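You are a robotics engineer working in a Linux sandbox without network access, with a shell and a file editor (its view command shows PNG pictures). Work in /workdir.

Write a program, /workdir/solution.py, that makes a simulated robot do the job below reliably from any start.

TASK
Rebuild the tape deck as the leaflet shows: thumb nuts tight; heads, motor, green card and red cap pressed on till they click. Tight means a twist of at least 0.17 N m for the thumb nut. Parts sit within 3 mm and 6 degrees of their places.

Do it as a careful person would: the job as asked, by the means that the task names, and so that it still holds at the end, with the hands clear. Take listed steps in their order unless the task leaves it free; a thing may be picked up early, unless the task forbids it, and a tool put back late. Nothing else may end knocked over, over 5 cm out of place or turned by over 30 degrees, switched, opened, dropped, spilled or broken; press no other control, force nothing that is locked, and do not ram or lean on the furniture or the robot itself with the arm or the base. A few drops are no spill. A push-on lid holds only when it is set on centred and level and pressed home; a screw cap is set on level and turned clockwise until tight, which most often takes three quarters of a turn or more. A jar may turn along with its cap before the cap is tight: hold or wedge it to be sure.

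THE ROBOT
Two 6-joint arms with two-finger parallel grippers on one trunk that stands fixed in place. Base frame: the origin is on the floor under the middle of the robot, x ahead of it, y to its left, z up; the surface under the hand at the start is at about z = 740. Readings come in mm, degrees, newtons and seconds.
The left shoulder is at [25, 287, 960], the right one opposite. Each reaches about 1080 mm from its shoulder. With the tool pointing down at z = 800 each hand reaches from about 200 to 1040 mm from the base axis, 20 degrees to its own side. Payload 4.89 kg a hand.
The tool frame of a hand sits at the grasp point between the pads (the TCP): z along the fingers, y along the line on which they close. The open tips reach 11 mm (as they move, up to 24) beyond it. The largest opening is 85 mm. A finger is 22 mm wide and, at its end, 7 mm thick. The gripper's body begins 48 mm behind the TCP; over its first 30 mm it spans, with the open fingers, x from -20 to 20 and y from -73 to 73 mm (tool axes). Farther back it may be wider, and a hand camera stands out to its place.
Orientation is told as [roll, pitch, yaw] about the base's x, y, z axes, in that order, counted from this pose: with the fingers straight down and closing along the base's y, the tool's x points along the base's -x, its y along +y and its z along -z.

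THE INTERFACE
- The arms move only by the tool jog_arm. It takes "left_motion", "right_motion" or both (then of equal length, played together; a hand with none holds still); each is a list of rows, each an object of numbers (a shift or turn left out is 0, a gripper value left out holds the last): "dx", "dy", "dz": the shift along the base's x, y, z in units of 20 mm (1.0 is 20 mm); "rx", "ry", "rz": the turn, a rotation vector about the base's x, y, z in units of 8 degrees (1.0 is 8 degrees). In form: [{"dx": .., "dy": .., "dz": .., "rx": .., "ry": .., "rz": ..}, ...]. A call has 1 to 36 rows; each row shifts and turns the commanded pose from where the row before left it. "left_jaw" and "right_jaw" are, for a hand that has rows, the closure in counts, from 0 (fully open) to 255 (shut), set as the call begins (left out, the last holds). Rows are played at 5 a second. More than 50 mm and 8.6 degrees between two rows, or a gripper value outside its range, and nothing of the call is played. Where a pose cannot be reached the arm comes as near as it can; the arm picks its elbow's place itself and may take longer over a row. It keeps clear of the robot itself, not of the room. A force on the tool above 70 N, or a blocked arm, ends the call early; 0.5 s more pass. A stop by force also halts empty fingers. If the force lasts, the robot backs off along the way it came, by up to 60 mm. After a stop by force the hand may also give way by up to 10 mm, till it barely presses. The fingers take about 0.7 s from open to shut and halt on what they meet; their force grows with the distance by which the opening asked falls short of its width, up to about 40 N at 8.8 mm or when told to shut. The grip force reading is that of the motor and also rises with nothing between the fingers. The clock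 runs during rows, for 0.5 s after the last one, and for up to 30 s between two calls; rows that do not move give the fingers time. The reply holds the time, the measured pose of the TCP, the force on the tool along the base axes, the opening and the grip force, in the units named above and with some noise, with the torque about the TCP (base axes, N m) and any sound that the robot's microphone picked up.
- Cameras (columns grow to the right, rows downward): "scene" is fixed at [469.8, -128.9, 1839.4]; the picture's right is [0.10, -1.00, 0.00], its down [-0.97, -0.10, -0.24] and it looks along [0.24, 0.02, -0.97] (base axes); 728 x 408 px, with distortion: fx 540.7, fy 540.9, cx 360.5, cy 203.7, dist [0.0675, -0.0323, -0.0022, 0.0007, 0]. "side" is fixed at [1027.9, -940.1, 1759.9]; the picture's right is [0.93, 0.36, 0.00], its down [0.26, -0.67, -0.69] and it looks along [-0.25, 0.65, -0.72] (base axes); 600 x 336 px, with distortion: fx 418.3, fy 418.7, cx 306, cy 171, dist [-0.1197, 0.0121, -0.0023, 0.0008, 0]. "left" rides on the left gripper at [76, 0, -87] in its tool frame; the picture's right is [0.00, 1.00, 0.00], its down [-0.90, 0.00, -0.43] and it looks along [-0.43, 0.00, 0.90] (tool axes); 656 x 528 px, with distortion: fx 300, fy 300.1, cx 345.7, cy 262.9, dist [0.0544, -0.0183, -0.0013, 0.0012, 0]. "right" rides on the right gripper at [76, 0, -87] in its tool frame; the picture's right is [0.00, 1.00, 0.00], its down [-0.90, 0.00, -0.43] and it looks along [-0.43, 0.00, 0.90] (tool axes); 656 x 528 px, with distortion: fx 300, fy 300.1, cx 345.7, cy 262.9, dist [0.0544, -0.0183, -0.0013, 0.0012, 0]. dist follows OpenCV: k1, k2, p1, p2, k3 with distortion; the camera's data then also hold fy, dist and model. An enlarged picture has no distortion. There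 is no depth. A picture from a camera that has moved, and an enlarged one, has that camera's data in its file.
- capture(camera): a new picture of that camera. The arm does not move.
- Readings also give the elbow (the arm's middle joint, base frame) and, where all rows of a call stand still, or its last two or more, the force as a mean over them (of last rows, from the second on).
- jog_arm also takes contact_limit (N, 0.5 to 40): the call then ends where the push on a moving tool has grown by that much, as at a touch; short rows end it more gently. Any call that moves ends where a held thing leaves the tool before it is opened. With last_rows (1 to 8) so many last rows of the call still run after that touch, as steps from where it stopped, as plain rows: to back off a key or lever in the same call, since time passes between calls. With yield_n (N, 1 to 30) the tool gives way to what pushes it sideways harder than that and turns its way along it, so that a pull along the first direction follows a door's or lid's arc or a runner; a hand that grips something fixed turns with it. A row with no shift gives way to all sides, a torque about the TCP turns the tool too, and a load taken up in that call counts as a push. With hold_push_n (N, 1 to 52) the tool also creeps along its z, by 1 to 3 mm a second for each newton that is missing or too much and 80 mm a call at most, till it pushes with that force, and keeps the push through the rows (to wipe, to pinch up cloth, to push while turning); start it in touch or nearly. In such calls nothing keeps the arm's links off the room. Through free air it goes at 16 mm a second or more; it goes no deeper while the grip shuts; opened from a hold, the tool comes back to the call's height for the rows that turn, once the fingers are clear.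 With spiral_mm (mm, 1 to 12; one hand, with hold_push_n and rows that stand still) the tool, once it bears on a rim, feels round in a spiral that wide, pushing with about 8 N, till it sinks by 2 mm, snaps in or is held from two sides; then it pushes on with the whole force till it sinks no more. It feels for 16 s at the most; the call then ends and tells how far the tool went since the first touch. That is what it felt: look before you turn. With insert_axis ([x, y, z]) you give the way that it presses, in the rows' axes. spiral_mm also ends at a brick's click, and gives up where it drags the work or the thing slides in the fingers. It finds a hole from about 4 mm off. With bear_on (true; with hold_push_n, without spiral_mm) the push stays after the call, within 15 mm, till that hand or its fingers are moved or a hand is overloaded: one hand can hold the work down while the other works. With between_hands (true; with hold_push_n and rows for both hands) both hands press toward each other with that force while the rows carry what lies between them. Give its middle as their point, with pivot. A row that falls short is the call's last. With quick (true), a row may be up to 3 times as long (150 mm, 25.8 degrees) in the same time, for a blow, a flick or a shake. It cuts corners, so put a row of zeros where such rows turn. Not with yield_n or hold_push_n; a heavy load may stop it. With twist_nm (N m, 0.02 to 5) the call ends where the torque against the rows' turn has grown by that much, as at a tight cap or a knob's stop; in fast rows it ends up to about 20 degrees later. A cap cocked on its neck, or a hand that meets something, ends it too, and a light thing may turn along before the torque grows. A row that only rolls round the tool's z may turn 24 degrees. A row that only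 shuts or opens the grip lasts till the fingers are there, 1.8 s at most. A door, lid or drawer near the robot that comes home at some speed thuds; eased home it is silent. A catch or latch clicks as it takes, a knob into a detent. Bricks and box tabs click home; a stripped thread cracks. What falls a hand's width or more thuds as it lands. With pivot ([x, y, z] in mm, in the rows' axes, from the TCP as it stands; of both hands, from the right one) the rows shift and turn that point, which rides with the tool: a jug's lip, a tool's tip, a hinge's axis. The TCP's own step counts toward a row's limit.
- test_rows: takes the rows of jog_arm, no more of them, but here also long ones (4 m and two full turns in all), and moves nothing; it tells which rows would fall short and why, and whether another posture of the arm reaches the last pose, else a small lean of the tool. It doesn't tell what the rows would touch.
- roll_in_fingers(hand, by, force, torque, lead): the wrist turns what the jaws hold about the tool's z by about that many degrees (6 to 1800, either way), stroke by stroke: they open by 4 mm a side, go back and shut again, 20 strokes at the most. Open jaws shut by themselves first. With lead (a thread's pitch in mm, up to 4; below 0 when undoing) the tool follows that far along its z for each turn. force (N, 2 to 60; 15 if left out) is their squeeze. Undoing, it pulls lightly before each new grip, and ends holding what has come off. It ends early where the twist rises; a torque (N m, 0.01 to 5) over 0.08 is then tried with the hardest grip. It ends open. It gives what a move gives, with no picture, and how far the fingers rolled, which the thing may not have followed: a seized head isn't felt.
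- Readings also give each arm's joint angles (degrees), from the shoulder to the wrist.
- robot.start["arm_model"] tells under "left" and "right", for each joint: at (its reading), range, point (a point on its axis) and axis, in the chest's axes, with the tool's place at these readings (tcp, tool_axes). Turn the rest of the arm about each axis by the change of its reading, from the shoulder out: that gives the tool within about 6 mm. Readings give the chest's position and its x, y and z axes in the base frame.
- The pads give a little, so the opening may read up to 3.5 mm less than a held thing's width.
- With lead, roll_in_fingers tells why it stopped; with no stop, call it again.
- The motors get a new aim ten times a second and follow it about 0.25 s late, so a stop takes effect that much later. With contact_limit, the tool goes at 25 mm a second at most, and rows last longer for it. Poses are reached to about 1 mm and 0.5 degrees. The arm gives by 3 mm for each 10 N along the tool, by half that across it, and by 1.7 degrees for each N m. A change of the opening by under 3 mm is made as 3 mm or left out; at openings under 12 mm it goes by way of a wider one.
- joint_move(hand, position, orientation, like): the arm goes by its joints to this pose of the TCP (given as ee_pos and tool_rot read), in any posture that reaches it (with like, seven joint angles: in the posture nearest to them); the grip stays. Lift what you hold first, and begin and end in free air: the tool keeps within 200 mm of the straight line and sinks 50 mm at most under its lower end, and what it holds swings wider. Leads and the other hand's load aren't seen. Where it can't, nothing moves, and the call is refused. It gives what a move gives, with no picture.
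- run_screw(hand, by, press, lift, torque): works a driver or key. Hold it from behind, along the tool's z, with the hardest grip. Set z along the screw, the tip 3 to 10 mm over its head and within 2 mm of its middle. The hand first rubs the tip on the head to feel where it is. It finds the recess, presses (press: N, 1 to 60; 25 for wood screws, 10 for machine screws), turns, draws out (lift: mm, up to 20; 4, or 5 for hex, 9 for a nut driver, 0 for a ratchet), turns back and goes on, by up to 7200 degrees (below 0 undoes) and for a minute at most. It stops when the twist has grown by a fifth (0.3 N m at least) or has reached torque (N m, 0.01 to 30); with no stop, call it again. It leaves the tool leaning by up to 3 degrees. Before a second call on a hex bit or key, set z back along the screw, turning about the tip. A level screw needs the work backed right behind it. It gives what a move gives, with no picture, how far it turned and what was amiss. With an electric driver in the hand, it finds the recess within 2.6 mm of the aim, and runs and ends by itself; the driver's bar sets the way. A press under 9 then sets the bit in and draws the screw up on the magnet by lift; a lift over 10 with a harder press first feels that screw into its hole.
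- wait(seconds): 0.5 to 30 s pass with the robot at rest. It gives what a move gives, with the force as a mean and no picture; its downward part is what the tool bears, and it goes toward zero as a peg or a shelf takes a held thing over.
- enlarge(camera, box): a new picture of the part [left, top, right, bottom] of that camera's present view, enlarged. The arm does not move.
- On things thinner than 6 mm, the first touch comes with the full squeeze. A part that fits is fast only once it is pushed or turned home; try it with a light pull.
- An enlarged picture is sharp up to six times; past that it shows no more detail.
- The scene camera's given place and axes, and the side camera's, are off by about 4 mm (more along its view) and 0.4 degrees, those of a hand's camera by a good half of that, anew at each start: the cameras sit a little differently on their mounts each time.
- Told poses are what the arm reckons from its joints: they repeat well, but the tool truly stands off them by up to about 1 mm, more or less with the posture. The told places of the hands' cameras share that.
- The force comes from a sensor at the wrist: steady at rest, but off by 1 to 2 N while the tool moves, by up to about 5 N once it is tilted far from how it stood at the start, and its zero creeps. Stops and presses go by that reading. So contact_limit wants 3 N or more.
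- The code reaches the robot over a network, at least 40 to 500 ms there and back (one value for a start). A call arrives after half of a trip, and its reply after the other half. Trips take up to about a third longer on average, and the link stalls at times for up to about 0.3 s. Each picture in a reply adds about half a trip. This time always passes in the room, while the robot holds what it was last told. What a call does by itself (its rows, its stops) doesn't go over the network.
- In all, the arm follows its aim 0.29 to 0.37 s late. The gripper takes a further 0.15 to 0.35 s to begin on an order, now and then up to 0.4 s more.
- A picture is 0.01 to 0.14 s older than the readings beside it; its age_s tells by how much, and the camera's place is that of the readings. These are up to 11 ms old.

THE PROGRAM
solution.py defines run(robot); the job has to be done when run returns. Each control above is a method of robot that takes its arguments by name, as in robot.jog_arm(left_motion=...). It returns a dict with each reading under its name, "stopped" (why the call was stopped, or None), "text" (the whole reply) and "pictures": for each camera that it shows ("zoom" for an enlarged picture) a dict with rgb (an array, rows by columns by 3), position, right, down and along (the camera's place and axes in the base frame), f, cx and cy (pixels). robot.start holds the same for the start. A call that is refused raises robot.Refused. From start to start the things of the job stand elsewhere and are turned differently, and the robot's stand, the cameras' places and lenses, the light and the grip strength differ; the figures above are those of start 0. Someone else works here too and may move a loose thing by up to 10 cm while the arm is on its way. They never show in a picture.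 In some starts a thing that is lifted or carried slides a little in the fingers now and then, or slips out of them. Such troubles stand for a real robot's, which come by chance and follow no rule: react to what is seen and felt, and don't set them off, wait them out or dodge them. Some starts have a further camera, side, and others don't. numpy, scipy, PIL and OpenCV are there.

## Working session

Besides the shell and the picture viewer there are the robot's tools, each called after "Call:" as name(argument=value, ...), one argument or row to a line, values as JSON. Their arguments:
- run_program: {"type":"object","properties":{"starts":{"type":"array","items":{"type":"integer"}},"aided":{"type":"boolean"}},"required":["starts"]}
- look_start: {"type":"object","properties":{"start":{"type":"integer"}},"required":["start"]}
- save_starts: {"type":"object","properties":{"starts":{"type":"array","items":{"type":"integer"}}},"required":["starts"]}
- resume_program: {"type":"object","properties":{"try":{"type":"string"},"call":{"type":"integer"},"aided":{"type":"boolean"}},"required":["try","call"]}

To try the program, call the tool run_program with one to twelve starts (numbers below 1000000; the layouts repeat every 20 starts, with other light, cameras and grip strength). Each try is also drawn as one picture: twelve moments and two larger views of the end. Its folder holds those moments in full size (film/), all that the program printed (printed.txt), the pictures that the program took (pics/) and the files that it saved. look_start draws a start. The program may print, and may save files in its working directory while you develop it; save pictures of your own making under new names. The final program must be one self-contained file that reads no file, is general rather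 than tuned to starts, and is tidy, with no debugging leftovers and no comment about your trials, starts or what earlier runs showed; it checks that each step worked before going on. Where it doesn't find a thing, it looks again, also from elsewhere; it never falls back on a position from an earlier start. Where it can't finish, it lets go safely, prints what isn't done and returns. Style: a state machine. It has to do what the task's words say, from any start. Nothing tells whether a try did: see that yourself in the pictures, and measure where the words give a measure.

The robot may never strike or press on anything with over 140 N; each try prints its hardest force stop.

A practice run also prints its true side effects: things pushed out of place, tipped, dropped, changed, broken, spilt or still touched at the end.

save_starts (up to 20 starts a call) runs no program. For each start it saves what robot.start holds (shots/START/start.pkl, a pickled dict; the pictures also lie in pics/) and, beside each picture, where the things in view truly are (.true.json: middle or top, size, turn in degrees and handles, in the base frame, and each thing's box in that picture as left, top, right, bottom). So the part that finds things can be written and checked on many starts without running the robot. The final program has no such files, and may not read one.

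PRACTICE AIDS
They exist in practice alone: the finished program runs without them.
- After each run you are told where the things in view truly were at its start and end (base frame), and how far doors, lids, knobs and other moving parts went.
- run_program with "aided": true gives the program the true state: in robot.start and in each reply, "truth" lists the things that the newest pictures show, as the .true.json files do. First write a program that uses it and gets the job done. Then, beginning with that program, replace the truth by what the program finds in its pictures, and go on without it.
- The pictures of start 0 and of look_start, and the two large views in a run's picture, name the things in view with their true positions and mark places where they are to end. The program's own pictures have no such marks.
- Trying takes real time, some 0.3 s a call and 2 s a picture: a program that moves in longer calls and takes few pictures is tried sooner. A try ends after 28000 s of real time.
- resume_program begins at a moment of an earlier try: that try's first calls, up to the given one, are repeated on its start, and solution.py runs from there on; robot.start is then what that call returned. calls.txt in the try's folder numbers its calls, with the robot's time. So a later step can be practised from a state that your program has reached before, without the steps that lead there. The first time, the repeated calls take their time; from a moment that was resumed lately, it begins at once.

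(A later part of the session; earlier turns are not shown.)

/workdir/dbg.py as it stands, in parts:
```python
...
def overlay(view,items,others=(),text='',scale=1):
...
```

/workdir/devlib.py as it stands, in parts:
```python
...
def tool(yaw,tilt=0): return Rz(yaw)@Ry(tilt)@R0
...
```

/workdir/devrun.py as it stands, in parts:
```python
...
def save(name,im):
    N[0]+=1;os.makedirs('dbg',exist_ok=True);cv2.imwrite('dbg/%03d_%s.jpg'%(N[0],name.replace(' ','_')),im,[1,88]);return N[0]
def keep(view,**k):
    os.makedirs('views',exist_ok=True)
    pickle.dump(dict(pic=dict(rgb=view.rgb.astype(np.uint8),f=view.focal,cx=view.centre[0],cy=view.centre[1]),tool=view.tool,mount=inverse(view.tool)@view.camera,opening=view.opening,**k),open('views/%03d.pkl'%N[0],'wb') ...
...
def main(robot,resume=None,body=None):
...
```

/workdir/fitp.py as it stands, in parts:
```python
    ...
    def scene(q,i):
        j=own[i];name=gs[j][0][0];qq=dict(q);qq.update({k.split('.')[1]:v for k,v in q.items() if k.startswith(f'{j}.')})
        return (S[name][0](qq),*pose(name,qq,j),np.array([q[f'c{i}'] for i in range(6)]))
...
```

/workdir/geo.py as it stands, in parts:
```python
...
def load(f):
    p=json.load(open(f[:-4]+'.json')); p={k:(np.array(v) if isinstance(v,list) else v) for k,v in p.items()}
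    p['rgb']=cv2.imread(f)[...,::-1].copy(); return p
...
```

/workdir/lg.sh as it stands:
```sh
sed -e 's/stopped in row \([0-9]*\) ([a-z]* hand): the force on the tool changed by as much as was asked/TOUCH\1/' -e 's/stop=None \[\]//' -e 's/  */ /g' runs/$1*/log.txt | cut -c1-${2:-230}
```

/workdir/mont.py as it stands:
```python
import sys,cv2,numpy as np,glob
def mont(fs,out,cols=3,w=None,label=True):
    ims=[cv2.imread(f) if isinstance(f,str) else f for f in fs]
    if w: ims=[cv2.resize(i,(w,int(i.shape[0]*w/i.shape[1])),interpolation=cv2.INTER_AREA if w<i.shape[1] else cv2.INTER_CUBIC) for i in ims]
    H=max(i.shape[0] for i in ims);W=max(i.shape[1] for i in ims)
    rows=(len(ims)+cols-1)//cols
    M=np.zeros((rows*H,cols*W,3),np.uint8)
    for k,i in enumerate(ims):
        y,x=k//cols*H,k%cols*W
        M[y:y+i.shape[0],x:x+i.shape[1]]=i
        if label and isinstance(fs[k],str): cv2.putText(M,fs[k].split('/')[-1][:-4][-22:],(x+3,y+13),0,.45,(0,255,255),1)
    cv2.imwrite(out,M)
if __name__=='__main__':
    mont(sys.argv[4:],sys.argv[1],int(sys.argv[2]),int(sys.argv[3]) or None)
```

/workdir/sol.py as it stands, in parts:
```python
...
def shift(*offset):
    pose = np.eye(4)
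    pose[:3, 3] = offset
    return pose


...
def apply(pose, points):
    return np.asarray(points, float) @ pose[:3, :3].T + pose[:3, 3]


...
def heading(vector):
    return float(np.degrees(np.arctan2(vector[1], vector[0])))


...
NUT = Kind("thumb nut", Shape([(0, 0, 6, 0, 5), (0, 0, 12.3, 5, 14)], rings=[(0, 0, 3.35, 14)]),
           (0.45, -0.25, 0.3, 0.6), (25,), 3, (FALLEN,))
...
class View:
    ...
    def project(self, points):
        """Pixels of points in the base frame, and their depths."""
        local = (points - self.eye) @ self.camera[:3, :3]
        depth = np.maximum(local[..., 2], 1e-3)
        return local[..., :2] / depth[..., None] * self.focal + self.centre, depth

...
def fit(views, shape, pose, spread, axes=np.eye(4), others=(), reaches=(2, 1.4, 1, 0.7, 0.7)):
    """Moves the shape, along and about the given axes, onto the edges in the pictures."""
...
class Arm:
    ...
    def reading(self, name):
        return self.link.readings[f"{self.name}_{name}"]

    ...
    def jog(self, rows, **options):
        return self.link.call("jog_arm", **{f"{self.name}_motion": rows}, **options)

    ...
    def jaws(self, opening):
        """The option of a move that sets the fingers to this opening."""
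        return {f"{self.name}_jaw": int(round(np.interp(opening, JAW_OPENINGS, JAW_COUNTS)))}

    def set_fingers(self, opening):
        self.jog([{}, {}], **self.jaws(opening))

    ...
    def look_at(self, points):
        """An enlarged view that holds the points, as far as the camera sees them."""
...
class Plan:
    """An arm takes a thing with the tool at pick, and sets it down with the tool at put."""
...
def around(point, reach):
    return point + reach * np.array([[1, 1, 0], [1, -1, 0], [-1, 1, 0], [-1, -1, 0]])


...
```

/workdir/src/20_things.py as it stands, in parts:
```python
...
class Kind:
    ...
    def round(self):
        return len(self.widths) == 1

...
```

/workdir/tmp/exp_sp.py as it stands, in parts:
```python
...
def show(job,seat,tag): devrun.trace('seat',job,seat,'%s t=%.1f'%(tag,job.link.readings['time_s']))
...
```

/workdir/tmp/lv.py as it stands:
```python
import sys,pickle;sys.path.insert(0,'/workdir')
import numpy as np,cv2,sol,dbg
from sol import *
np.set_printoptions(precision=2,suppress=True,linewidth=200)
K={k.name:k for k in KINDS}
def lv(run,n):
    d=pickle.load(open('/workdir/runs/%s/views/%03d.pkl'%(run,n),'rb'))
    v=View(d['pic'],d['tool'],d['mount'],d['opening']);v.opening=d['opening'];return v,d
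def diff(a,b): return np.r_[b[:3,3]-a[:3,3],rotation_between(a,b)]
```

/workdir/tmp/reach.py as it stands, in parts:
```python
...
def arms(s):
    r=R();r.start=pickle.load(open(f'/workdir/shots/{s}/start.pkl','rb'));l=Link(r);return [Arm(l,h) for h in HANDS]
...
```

```bash
cd /workdir && cat >> tmp/exp_sp.py <<'E'
def knurl(a,top,v):
    r=np.arange(11.6,12.6,0.1);ang=np.radians(np.arange(0,360,0.5))
    pts=np.stack([r[:,None]*np.cos(ang),r[:,None]*np.sin(ang),0*r[:,None]*ang],-1)+top
    return cv2.remap(v.rgb,v.project(pts)[0].astype(np.float32),None,cv2.INTER_LINEAR)
def nut4(job):
    P=devrun.P;a=job.arms[1];job.plan=Plan(0,a,None,25,30,None);seat=a.pose
    def q(): return a.reading('joint angles')[6]
    pose=job.scene.deck@shift(-30,36,42.1)
    def pic():
        v=a.look_at(around(apply(pose,NUT.shape.middle),15));n=devrun.save('k',dbg.overlay(v,[]));devrun.keep(v,poses=[pose],q=q())
    a.jog([{'rz':2.0}]*5+[{}]);a.jog([{},{},{}],**a.jaws(0));show(job,seat,'grip q=%.1f'%q());pic()
    for k in range(24):
        a.jog([{'rz':-1/8}]*4);show(job,seat,'step q=%.1f'%q());pic()
    a.set_fingers(34)
E
cat > solution.py <<'E'
import sys; sys.path[:0]=['/workdir','/workdir/tmp']
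import devrun,exp_sp
def run(robot): devrun.main(robot,resume=('010_start28',107),body=exp_sp.nut4)
E
```

```text
(no output)
```

Call:
resume_program(
  try="runs/010_start28",
  call=138,
)

```text
start 28: the program ran to its end; ended at 475 s after 52 calls; force stops 0; side effects: none; picture: runs/015_start28/film.png
truly, at the start (base frame, mm): deck chassis middle [688.0, 76.0, 779.0], turned -87.0 degrees; dull drum half middle [835.0, 463.0, 752.0], turned -24.0 degrees; shiny drum half middle [884.0, -264.0, 751.0], turned 48.0 degrees; large cam gear middle [501.0, 397.0, 749.0], turned -31.0 degrees; reel table middle [637.0, -298.0, 751.0], turned -70.0 degrees; reel table middle [627.0, 282.0, 751.0], turned -99.0 degrees; idler gear middle [770.0, -120.0, 748.0], turned -67.0 degrees; small gear middle [697.0, 298.0, 748.0], turned -79.0 degrees; guide roller middle [556.0, -167.0, 750.0], turned -17.0 degrees; guide roller middle [836.0, 7.0, 750.0], turned 69.0 degrees; pinch roller middle [589.0, -143.0, 751.0], turned -83.0 degrees; bridge bar middle [549.0, 133.0, 744.0], turned -85.0 degrees; roller cap middle [502.0, 263.0, 745.0], turned -20.0 degrees; loading motor middle [783.0, -373.0, 752.0], turned 65.0 degrees; erase head middle [693.0, 350.0, 747.0], turned -134.0 degrees; audio head middle [491.0, 139.0, 748.0], turned -40.0 degrees
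truly, at the end (base frame, mm): deck chassis middle [687.0, 77.0, 779.0], turned -87.0 degrees; dull drum half middle [722.0, 109.0, 782.0], turned 177.0 degrees; shiny drum half middle [722.0, 108.0, 795.0], turned 80.0 degrees; large cam gear middle [501.0, 397.0, 749.0], turned -31.0 degrees; reel table middle [637.0, -298.0, 751.0], turned -70.0 degrees; reel table middle [627.0, 282.0, 751.0], turned -99.0 degrees; idler gear middle [770.0, -120.0, 748.0], turned -67.0 degrees; small gear middle [697.0, 298.0, 748.0], turned -79.0 degrees; guide roller middle [556.0, -167.0, 750.0], turned -17.0 degrees; guide roller middle [836.0, 7.0, 750.0], turned 69.0 degrees; pinch roller middle [589.0, -143.0, 751.0], turned -83.0 degrees; bridge bar middle [549.0, 133.0, 744.0], turned -85.0 degrees; roller cap middle [502.0, 263.0, 745.0], turned -20.0 degrees; loading motor middle [783.0, -373.0, 752.0], turned 65.0 degrees; erase head middle [693.0, 350.0, 747.0], turned -134.0 degrees; audio head middle [491.0, 139.0, 748.0], turned -40.0 degrees
```

```bash
cd /workdir && sh lg.sh 015 150 | awk 'NR%2==1'; cd tmp && cat > kn.py <<'E'
from lv import *
import glob
run=sys.argv[1]
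rows=[]
for n in range(1,len(glob.glob('/workdir/runs/%s/views/*'%run))+1):
    v,d=lv(run,n);p=fit([v],NUT.shape,d['poses'][0],(2,2,1e-4,1e-4,1e-4,1e-4));top=apply(p,(0,0,14))
    r=np.arange(9,15,0.2);ang=np.radians(np.arange(0,360,0.25))
    pts=np.stack([r[:,None]*np.cos(ang),r[:,None]*np.sin(ang),0*r[:,None]*ang],-1)+top
    im=cv2.remap(v.rgb,v.project(pts)[0].astype(np.float32),None,cv2.INTER_LINEAR)
    g=im[14:18].mean((0,2));c=(g-cv2.blur(g[None],(48,1))[0])@np.exp(-30j*ang)
    print('q %.1f phase %.1f amp %.0f'%(d['q'],np.degrees(np.angle(c))/30,abs(c)),end=' | ')
    rows.append(im[...,::-1].astype(np.uint8))
cv2.imwrite('m1.png',np.vstack(rows))
E
python3 kn.py 015_start28
```

```text
 grip q=-66.0 t=415.7 off [ 0.5 0.3 0.8 0.03 -0.15 80.1 ] open 23.9 grip 36 F [0.2, -0.3, 1.3] M [-0.04, 0.19, 0.02] 
 step q=-58.7 t=420.4 off [ 0.5 0.3 0.4 0.02 -0.15 72.8 ] open 23.9 grip 37 F [0.0, -0.4, 0.9] M [0.05, 0.0, 0.21] 
 step q=-50.4 t=424.9 off [ 0.5 0.4 0.3 -0. -0. 64.5] open 23.9 grip 37 F [0.4, 0.1, 0.9] M [0.03, 0.06, 0.2] 
 step q=-42.7 t=429.4 off [ 0.3 0.4 0.1 -0.08 -0.07 56.8 ] open 23.9 grip 37 F [0.3, -0.8, 1.2] M [0.06, 0.11, 0.22] 
 step q=-34.6 t=434.1 off [ 0.5 0.7 0. -0.22 -0.05 48.7 ] open 23.9 grip 37 F [0.9, -0.4, 1.0] M [0.11, 0.0, 0.25] 
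 step q=-26.5 t=438.6 off [ 0.5 0.6 0. -0.25 -0.18 40.6 ] open 23.9 grip 36 F [1.5, -0.4, 0.7] M [0.12, 0.16, 0.17] 
 step q=-18.7 t=443.3 off [ 0.4 0.3 0. -0.03 -0.14 32.7 ] open 23.9 grip 37 F [0.1, -0.7, 0.4] M [0.0, -0.07, 0.14] 
 step q=-10.7 t=447.8 off [ 0.4 0.3 -0.1 -0.22 -0.23 24.7 ] open 23.9 grip 37 F [0.7, -0.1, 0.7] M [-0.08, -0.09, 0.19] 
 step q=-2.6 t=452.4 off [ 0.5 0.3 -0.1 -0.28 -0.12 16.6 ] open 23.9 grip 37 F [0.4, -0.7, 0.2] M [0.14, 0.09, 0.23] 
 step q=5.2 t=457.0 off [ 0.4 0.3 -0.3 -0.25 -0.2 8.8 ] open 23.9 grip 36 F [0.7, -1.1, 0.8] M [0.03, 0.07, 0.16] 
 step q=13.4 t=462.5 off [ 0.2 0.2 -0.2 -0.34 0.11 0.5 ] open 23.9 grip 37 F [0.1, -0.7, 0.5] M [0.07, 0.06, 0.2] 
 step q=21.2 t=467.0 off [ 0.2 0.2 0. -0.31 0.04 -7.2 ] open 23.9 grip 37 F [0.6, -0.6, 0.8] M [-0.03, 0.05, 0.22] 
 step q=29.2 t=471.6 off [ 0.2 0.1 0.2 -0.01 0.1 -15.4 ] open 23.9 grip 37 F [0.4, -0.9, 0.7] M [0.08, 0.02, 0.24] 
q -66.0 phase 1.3 amp 4562 | q -62.5 phase 4.7 amp 4162 | q -58.7 phase 5.5 amp 2708 | q -54.6 phase -5.5 amp 931 | q -50.4 phase -5.8 amp 442 | q -46.6 phase -5.8 amp 599 | q -42.7 phase -1.3 amp 1273 | q -38.3 phase -1.5 amp 722 | q -34.6 phase -0.9 amp 930 | q -30.4 phase -0.0 amp 1061 | q -26.5 phase -0.6 amp 1015 | q -22.4 phase -0.4 amp 740 | q -18.7 phase -0.5 amp 952 | q -14.6 phase 0.4 amp 961 | q -10.7 phase -0.2 amp 768 | q -6.7 phase 0.7 amp 1076 | q -2.6 phase 1.6 amp 1144 | q 1.4 phase 0.7 amp 672 | q 5.2 phase 1.2 amp 665 | q 9.5 phase 2.6 amp 1231 | q 13.4 phase 2.8 amp 586 | q 17.3 phase 2.9 amp 879 | q 21.2 phase 3.5 amp 1509 | q 25.2 phase 4.1 amp 945 | q 29.2 phase 4.0 amp 919 | 
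```

View /workdir/tmp/m1.png

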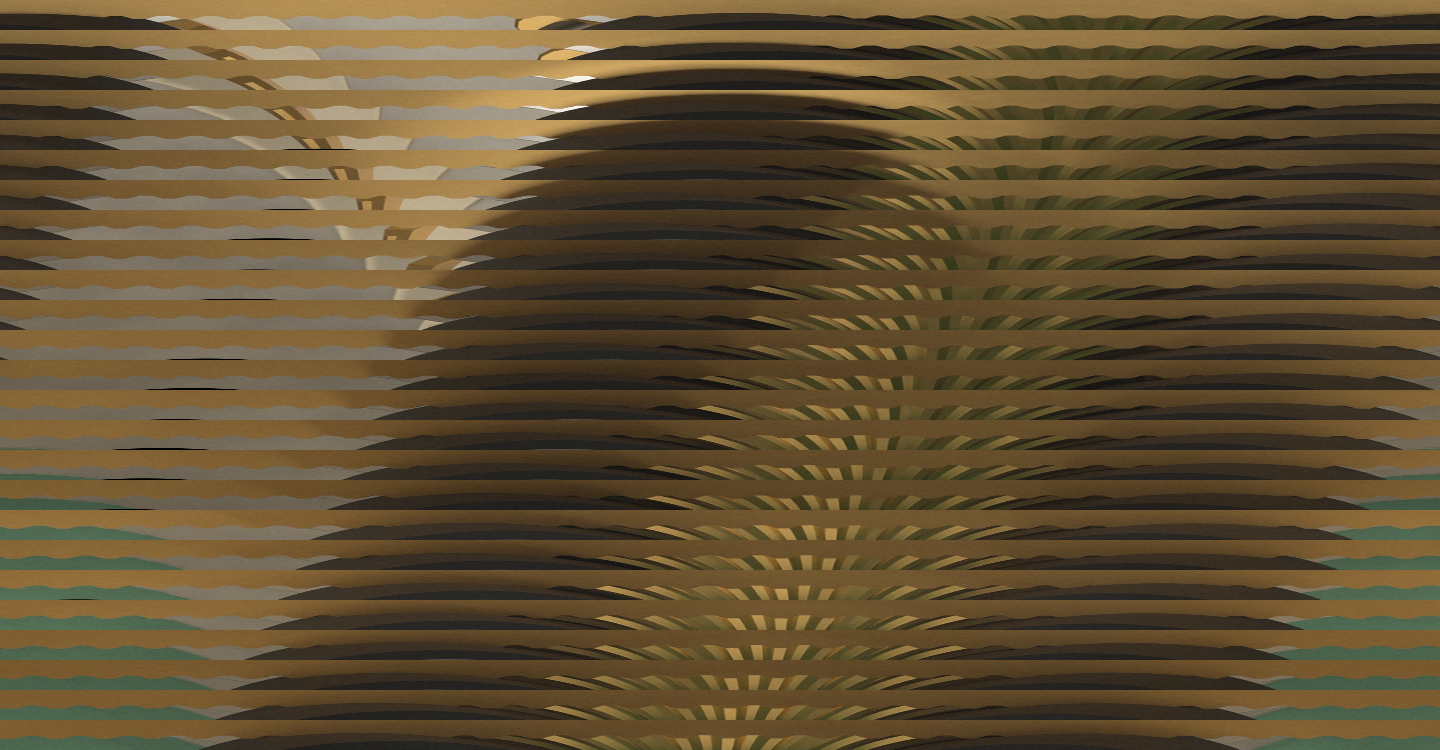

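```bash
cd /workdir && cat >> tmp/exp_sp.py <<'E'
def nut5(job):
    P=devrun.P;a=job.arms[1];job.plan=Plan(0,a,None,25,30,None);seat=a.pose
    def q(): return a.reading('joint angles')[6]
    def mz(): return a.reading('moment')[2]
    pose=job.scene.deck@shift(-30,36,42.1)
    def pic():
        v=a.look_at(around(apply(pose,NUT.shape.middle),15));n=devrun.save('k',dbg.overlay(v,[]));devrun.keep(v,poses=[pose],q=q())
    a.jog([{},{},{}],**a.jaws(0));show(job,seat,'grip q=%.1f'%q());pic()
    for sgn,n in ((1,24),(-1,34)):
        L=[]
        for k in range(n):
            a.jog([{'rz':sgn*1.5/8}]*2);m=[mz()]
            for i in range(2): a.jog([{}]);m.append(mz())
            L.append('%.0f:%s'%(q(),','.join('%d'%round(100*x) for x in m)));pic()
        P(' '.join(L))
    a.set_fingers(34)
E
cat > solution.py <<'E'
import sys; sys.path[:0]=['/workdir','/workdir/tmp']
import devrun,exp_sp
def run(robot): devrun.main(robot,resume=('010_start28',107),body=exp_sp.nut5)
E
```

```text
(no output)
```

Call:
resume_program(
  try="runs/010_start28",
  call=138,
)

```text
start 28: the program ran to its end; ended at 664 s after 235 calls; force stops 0; side effects: none; picture: runs/016_start28/film.png
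truly, at the start (base frame, mm): deck chassis middle [688.0, 76.0, 779.0], turned -87.0 degrees; dull drum half middle [835.0, 463.0, 752.0], turned -24.0 degrees; shiny drum half middle [884.0, -264.0, 751.0], turned 48.0 degrees; large cam gear middle [501.0, 397.0, 749.0], turned -31.0 degrees; reel table middle [637.0, -298.0, 751.0], turned -70.0 degrees; reel table middle [627.0, 282.0, 751.0], turned -99.0 degrees; idler gear middle [770.0, -120.0, 748.0], turned -67.0 degrees; small gear middle [697.0, 298.0, 748.0], turned -79.0 degrees; guide roller middle [556.0, -167.0, 750.0], turned -17.0 degrees; guide roller middle [836.0, 7.0, 750.0], turned 69.0 degrees; pinch roller middle [589.0, -143.0, 751.0], turned -83.0 degrees; bridge bar middle [549.0, 133.0, 744.0], turned -85.0 degrees; roller cap middle [502.0, 263.0, 745.0], turned -20.0 degrees; loading motor middle [783.0, -373.0, 752.0], turned 65.0 degrees; erase head middle [693.0, 350.0, 747.0], turned -134.0 degrees; audio head middle [491.0, 139.0, 748.0], turned -40.0 degrees
truly, at the end (base frame, mm): deck chassis middle [687.0, 77.0, 779.0], turned -87.0 degrees; dull drum half middle [722.0, 108.0, 782.0], turned 177.0 degrees; shiny drum half middle [722.0, 108.0, 795.0], turned 80.0 degrees; large cam gear middle [501.0, 397.0, 749.0], turned -31.0 degrees; reel table middle [637.0, -298.0, 751.0], turned -70.0 degrees; reel table middle [627.0, 282.0, 751.0], turned -99.0 degrees; idler gear middle [770.0, -120.0, 748.0], turned -67.0 degrees; small gear middle [697.0, 298.0, 748.0], turned -79.0 degrees; guide roller middle [556.0, -167.0, 750.0], turned -17.0 degrees; guide roller middle [836.0, 7.0, 750.0], turned 69.0 degrees; pinch roller middle [589.0, -143.0, 751.0], turned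 -83.0 degrees; bridge bar middle [549.0, 133.0, 744.0], turned -85.0 degrees; roller cap middle [502.0, 263.0, 745.0], turned -20.0 degrees; loading motor middle [783.0, -373.0, 752.0], turned 65.0 degrees; erase head middle [693.0, 350.0, 747.0], turned -134.0 degrees; audio head middle [491.0, 139.0, 748.0], turned -40.0 degrees
```

```bash
cd /workdir && sh lg.sh 016 1500; cd tmp; cat > kn.py <<'E'
from lv import *
import glob
run=sys.argv[1]
last=None;tot=0
for n in range(1,len(glob.glob('/workdir/runs/%s/views/*'%run))+1):
    v,d=lv(run,n);p=fit([v],NUT.shape,d['poses'][0],(2,2,1e-4,1e-4,1e-4,1e-4));top=apply(p,(0,0,14))
    # far side of the knurl, against whatever lies behind: radius of the brass edge
    far=heading(-v.tool[:3,0]);ang=np.radians(far+np.arange(-24,24,0.25));r=np.arange(11,13.6,0.05)
    pts=np.stack([r[:,None]*np.cos(ang),r[:,None]*np.sin(ang),0*r[:,None]*ang],-1)+top
    im=cv2.remap(v.rgb,v.project(pts)[0].astype(np.float32),None,cv2.INTER_LINEAR)
    t=np.log((im[...,0]+5)/(im[...,2]+5));g=((t-t[-6:].mean(0))/(t[:6].mean(0)-t[-6:].mean(0))).clip(0,1).sum(0)
    c=(g-g.mean())@np.exp(-30j*ang);ph=np.degrees(np.angle(c))/30
    if last is not None: tot+=(ph-last+6)%12-6
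    last=ph
    print('%.0f:%.1f'%(d['q'],tot),end=' ')
E
python3 kn.py 016_start28; echo; python3 kn.py 015_start28
```

```text
 grip q=13.9 t=413.6 off [ 0. 0. 0.1 -0.1 -0.03 0. ] open 23.9 grip 37 F [0.4, -0.6, 1.4] M [0.12, 0.25, 0.0] 
11:-19,-12,-6 8:-12,0,-5 5:-11,-2,-7 2:-10,-12,-2 -1:-5,-8,-3 -4:-1,1,-7 -7:-4,-7,-6 -10:-5,-4,-2 -13:-4,-4,-5 -16:-3,-3,-2 -19:-4,-2,-2 -22:-4,-2,-2 -25:-4,-3,-3 -28:-4,-3,-2 -31:-4,-3,-1 -34:-3,-3,-3 -37:-4,-2,-2 -40:-3,-2,-2 -43:-4,-3,-3 -46:-4,-2,-2 -49:-4,-2,-3 -52:-5,-2,-4 -55:-4,-3,-3 -58:-5,-4,-4
-55:0,-1,0 -52:0,-1,-1 -49:0,-1,0 -46:0,0,0 -43:-1,-2,-2 -40:0,-1,0 -37:0,0,-1 -34:0,-1,-1 -31:2,1,0 -28:0,0,-1 -25:1,-1,1 -22:1,1,0 -19:1,-1,-1 -16:1,-1,0 -13:1,-4,-2 -10:3,-4,0 -7:5,-3,0 -4:7,-4,-6 -1:6,7,-2 2:7,9,7 4:13,12,3 8:10,4,7 11:21,3,2 14:23,10,8 17:23,5,7 19:22,11,9 23:29,18,10 26:28,19,10 28:30,14,8 32:26,13,9 34:23,9,8 38:21,1,-3 41:21,9,4 44:23,15,6
14:0.0 11:-2.9 8:-5.6 5:-8.6 2:-11.4 -1:-14.4 -4:-17.1 -7:-19.9 -10:-22.8 -13:-26.3 -16:-28.9 -19:-32.0 -22:-35.1 -25:-38.1 -28:-40.9 -31:-43.9 -34:-47.0 -37:-50.0 -40:-53.1 -43:-56.1 -46:-59.6 -49:-61.8 -52:-64.9 -55:-68.4 -58:-70.4 -55:-68.8 -52:-64.9 -49:-62.6 -46:-59.3 -43:-56.3 -40:-53.2 -37:-50.4 -34:-47.4 -31:-44.2 -28:-41.4 -25:-38.5 -22:-35.3 -19:-32.4 -16:-29.4 -13:-26.5 -10:-23.1 -7:-20.4 -4:-17.5 -1:-14.8 2:-11.9 4:-9.5 8:-6.4 11:-3.8 14:-1.1 17:0.9 19:2.4 23:4.3 26:5.3 28:6.6 32:6.7 34:7.0 38:7.2 41:7.4 44:7.2 
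-66:0.0 -62:3.1 -59:3.3 -55:3.2 -50:4.1 -47:3.8 -43:4.1 -38:4.7 -35:5.0 -30:5.1 -26:5.3 -22:5.6 -19:5.5 -15:5.9 -11:6.3 -7:6.2 -3:6.5 1:6.7 5:7.3 10:7.3 13:7.6 17:7.9 21:7.7 25:8.2 29:8.4 
```

```bash
cd /workdir
python3 - <<'E'
import pickle,numpy as np
S=pickle.load(open('runs/010_start28/ck/576.pkl','rb'))
for n,p,r in S['loose']: print(n,p[:3,3].round(),round(p[2,2],1),round(r))
E
cd runs/010_start28/dbg && python3 ../../../mont.py /workdir/tmp/m1.png 3 0 011*.jpg 047*.jpg 050*.jpg 056*.jpg 119*.jpg 089*.jpg
```

```text
unknown [511. 655. 740.] 1.0 64
unknown [594.  -2. 740.] 1.0 17
unknown [1120.  408.  740.] 1.0 69
pinch roller [883. 293. 748.] -0.0 14
thumb nut [715. 503. 740.] 1.0 14
unknown [886. 608. 740.] 1.0 252
thumb nut [ 701. -217.  740.] 1.0 14
unknown [450. 258. 740.] 1.0 34
unknown [449. 110. 740.] 1.0 40
```

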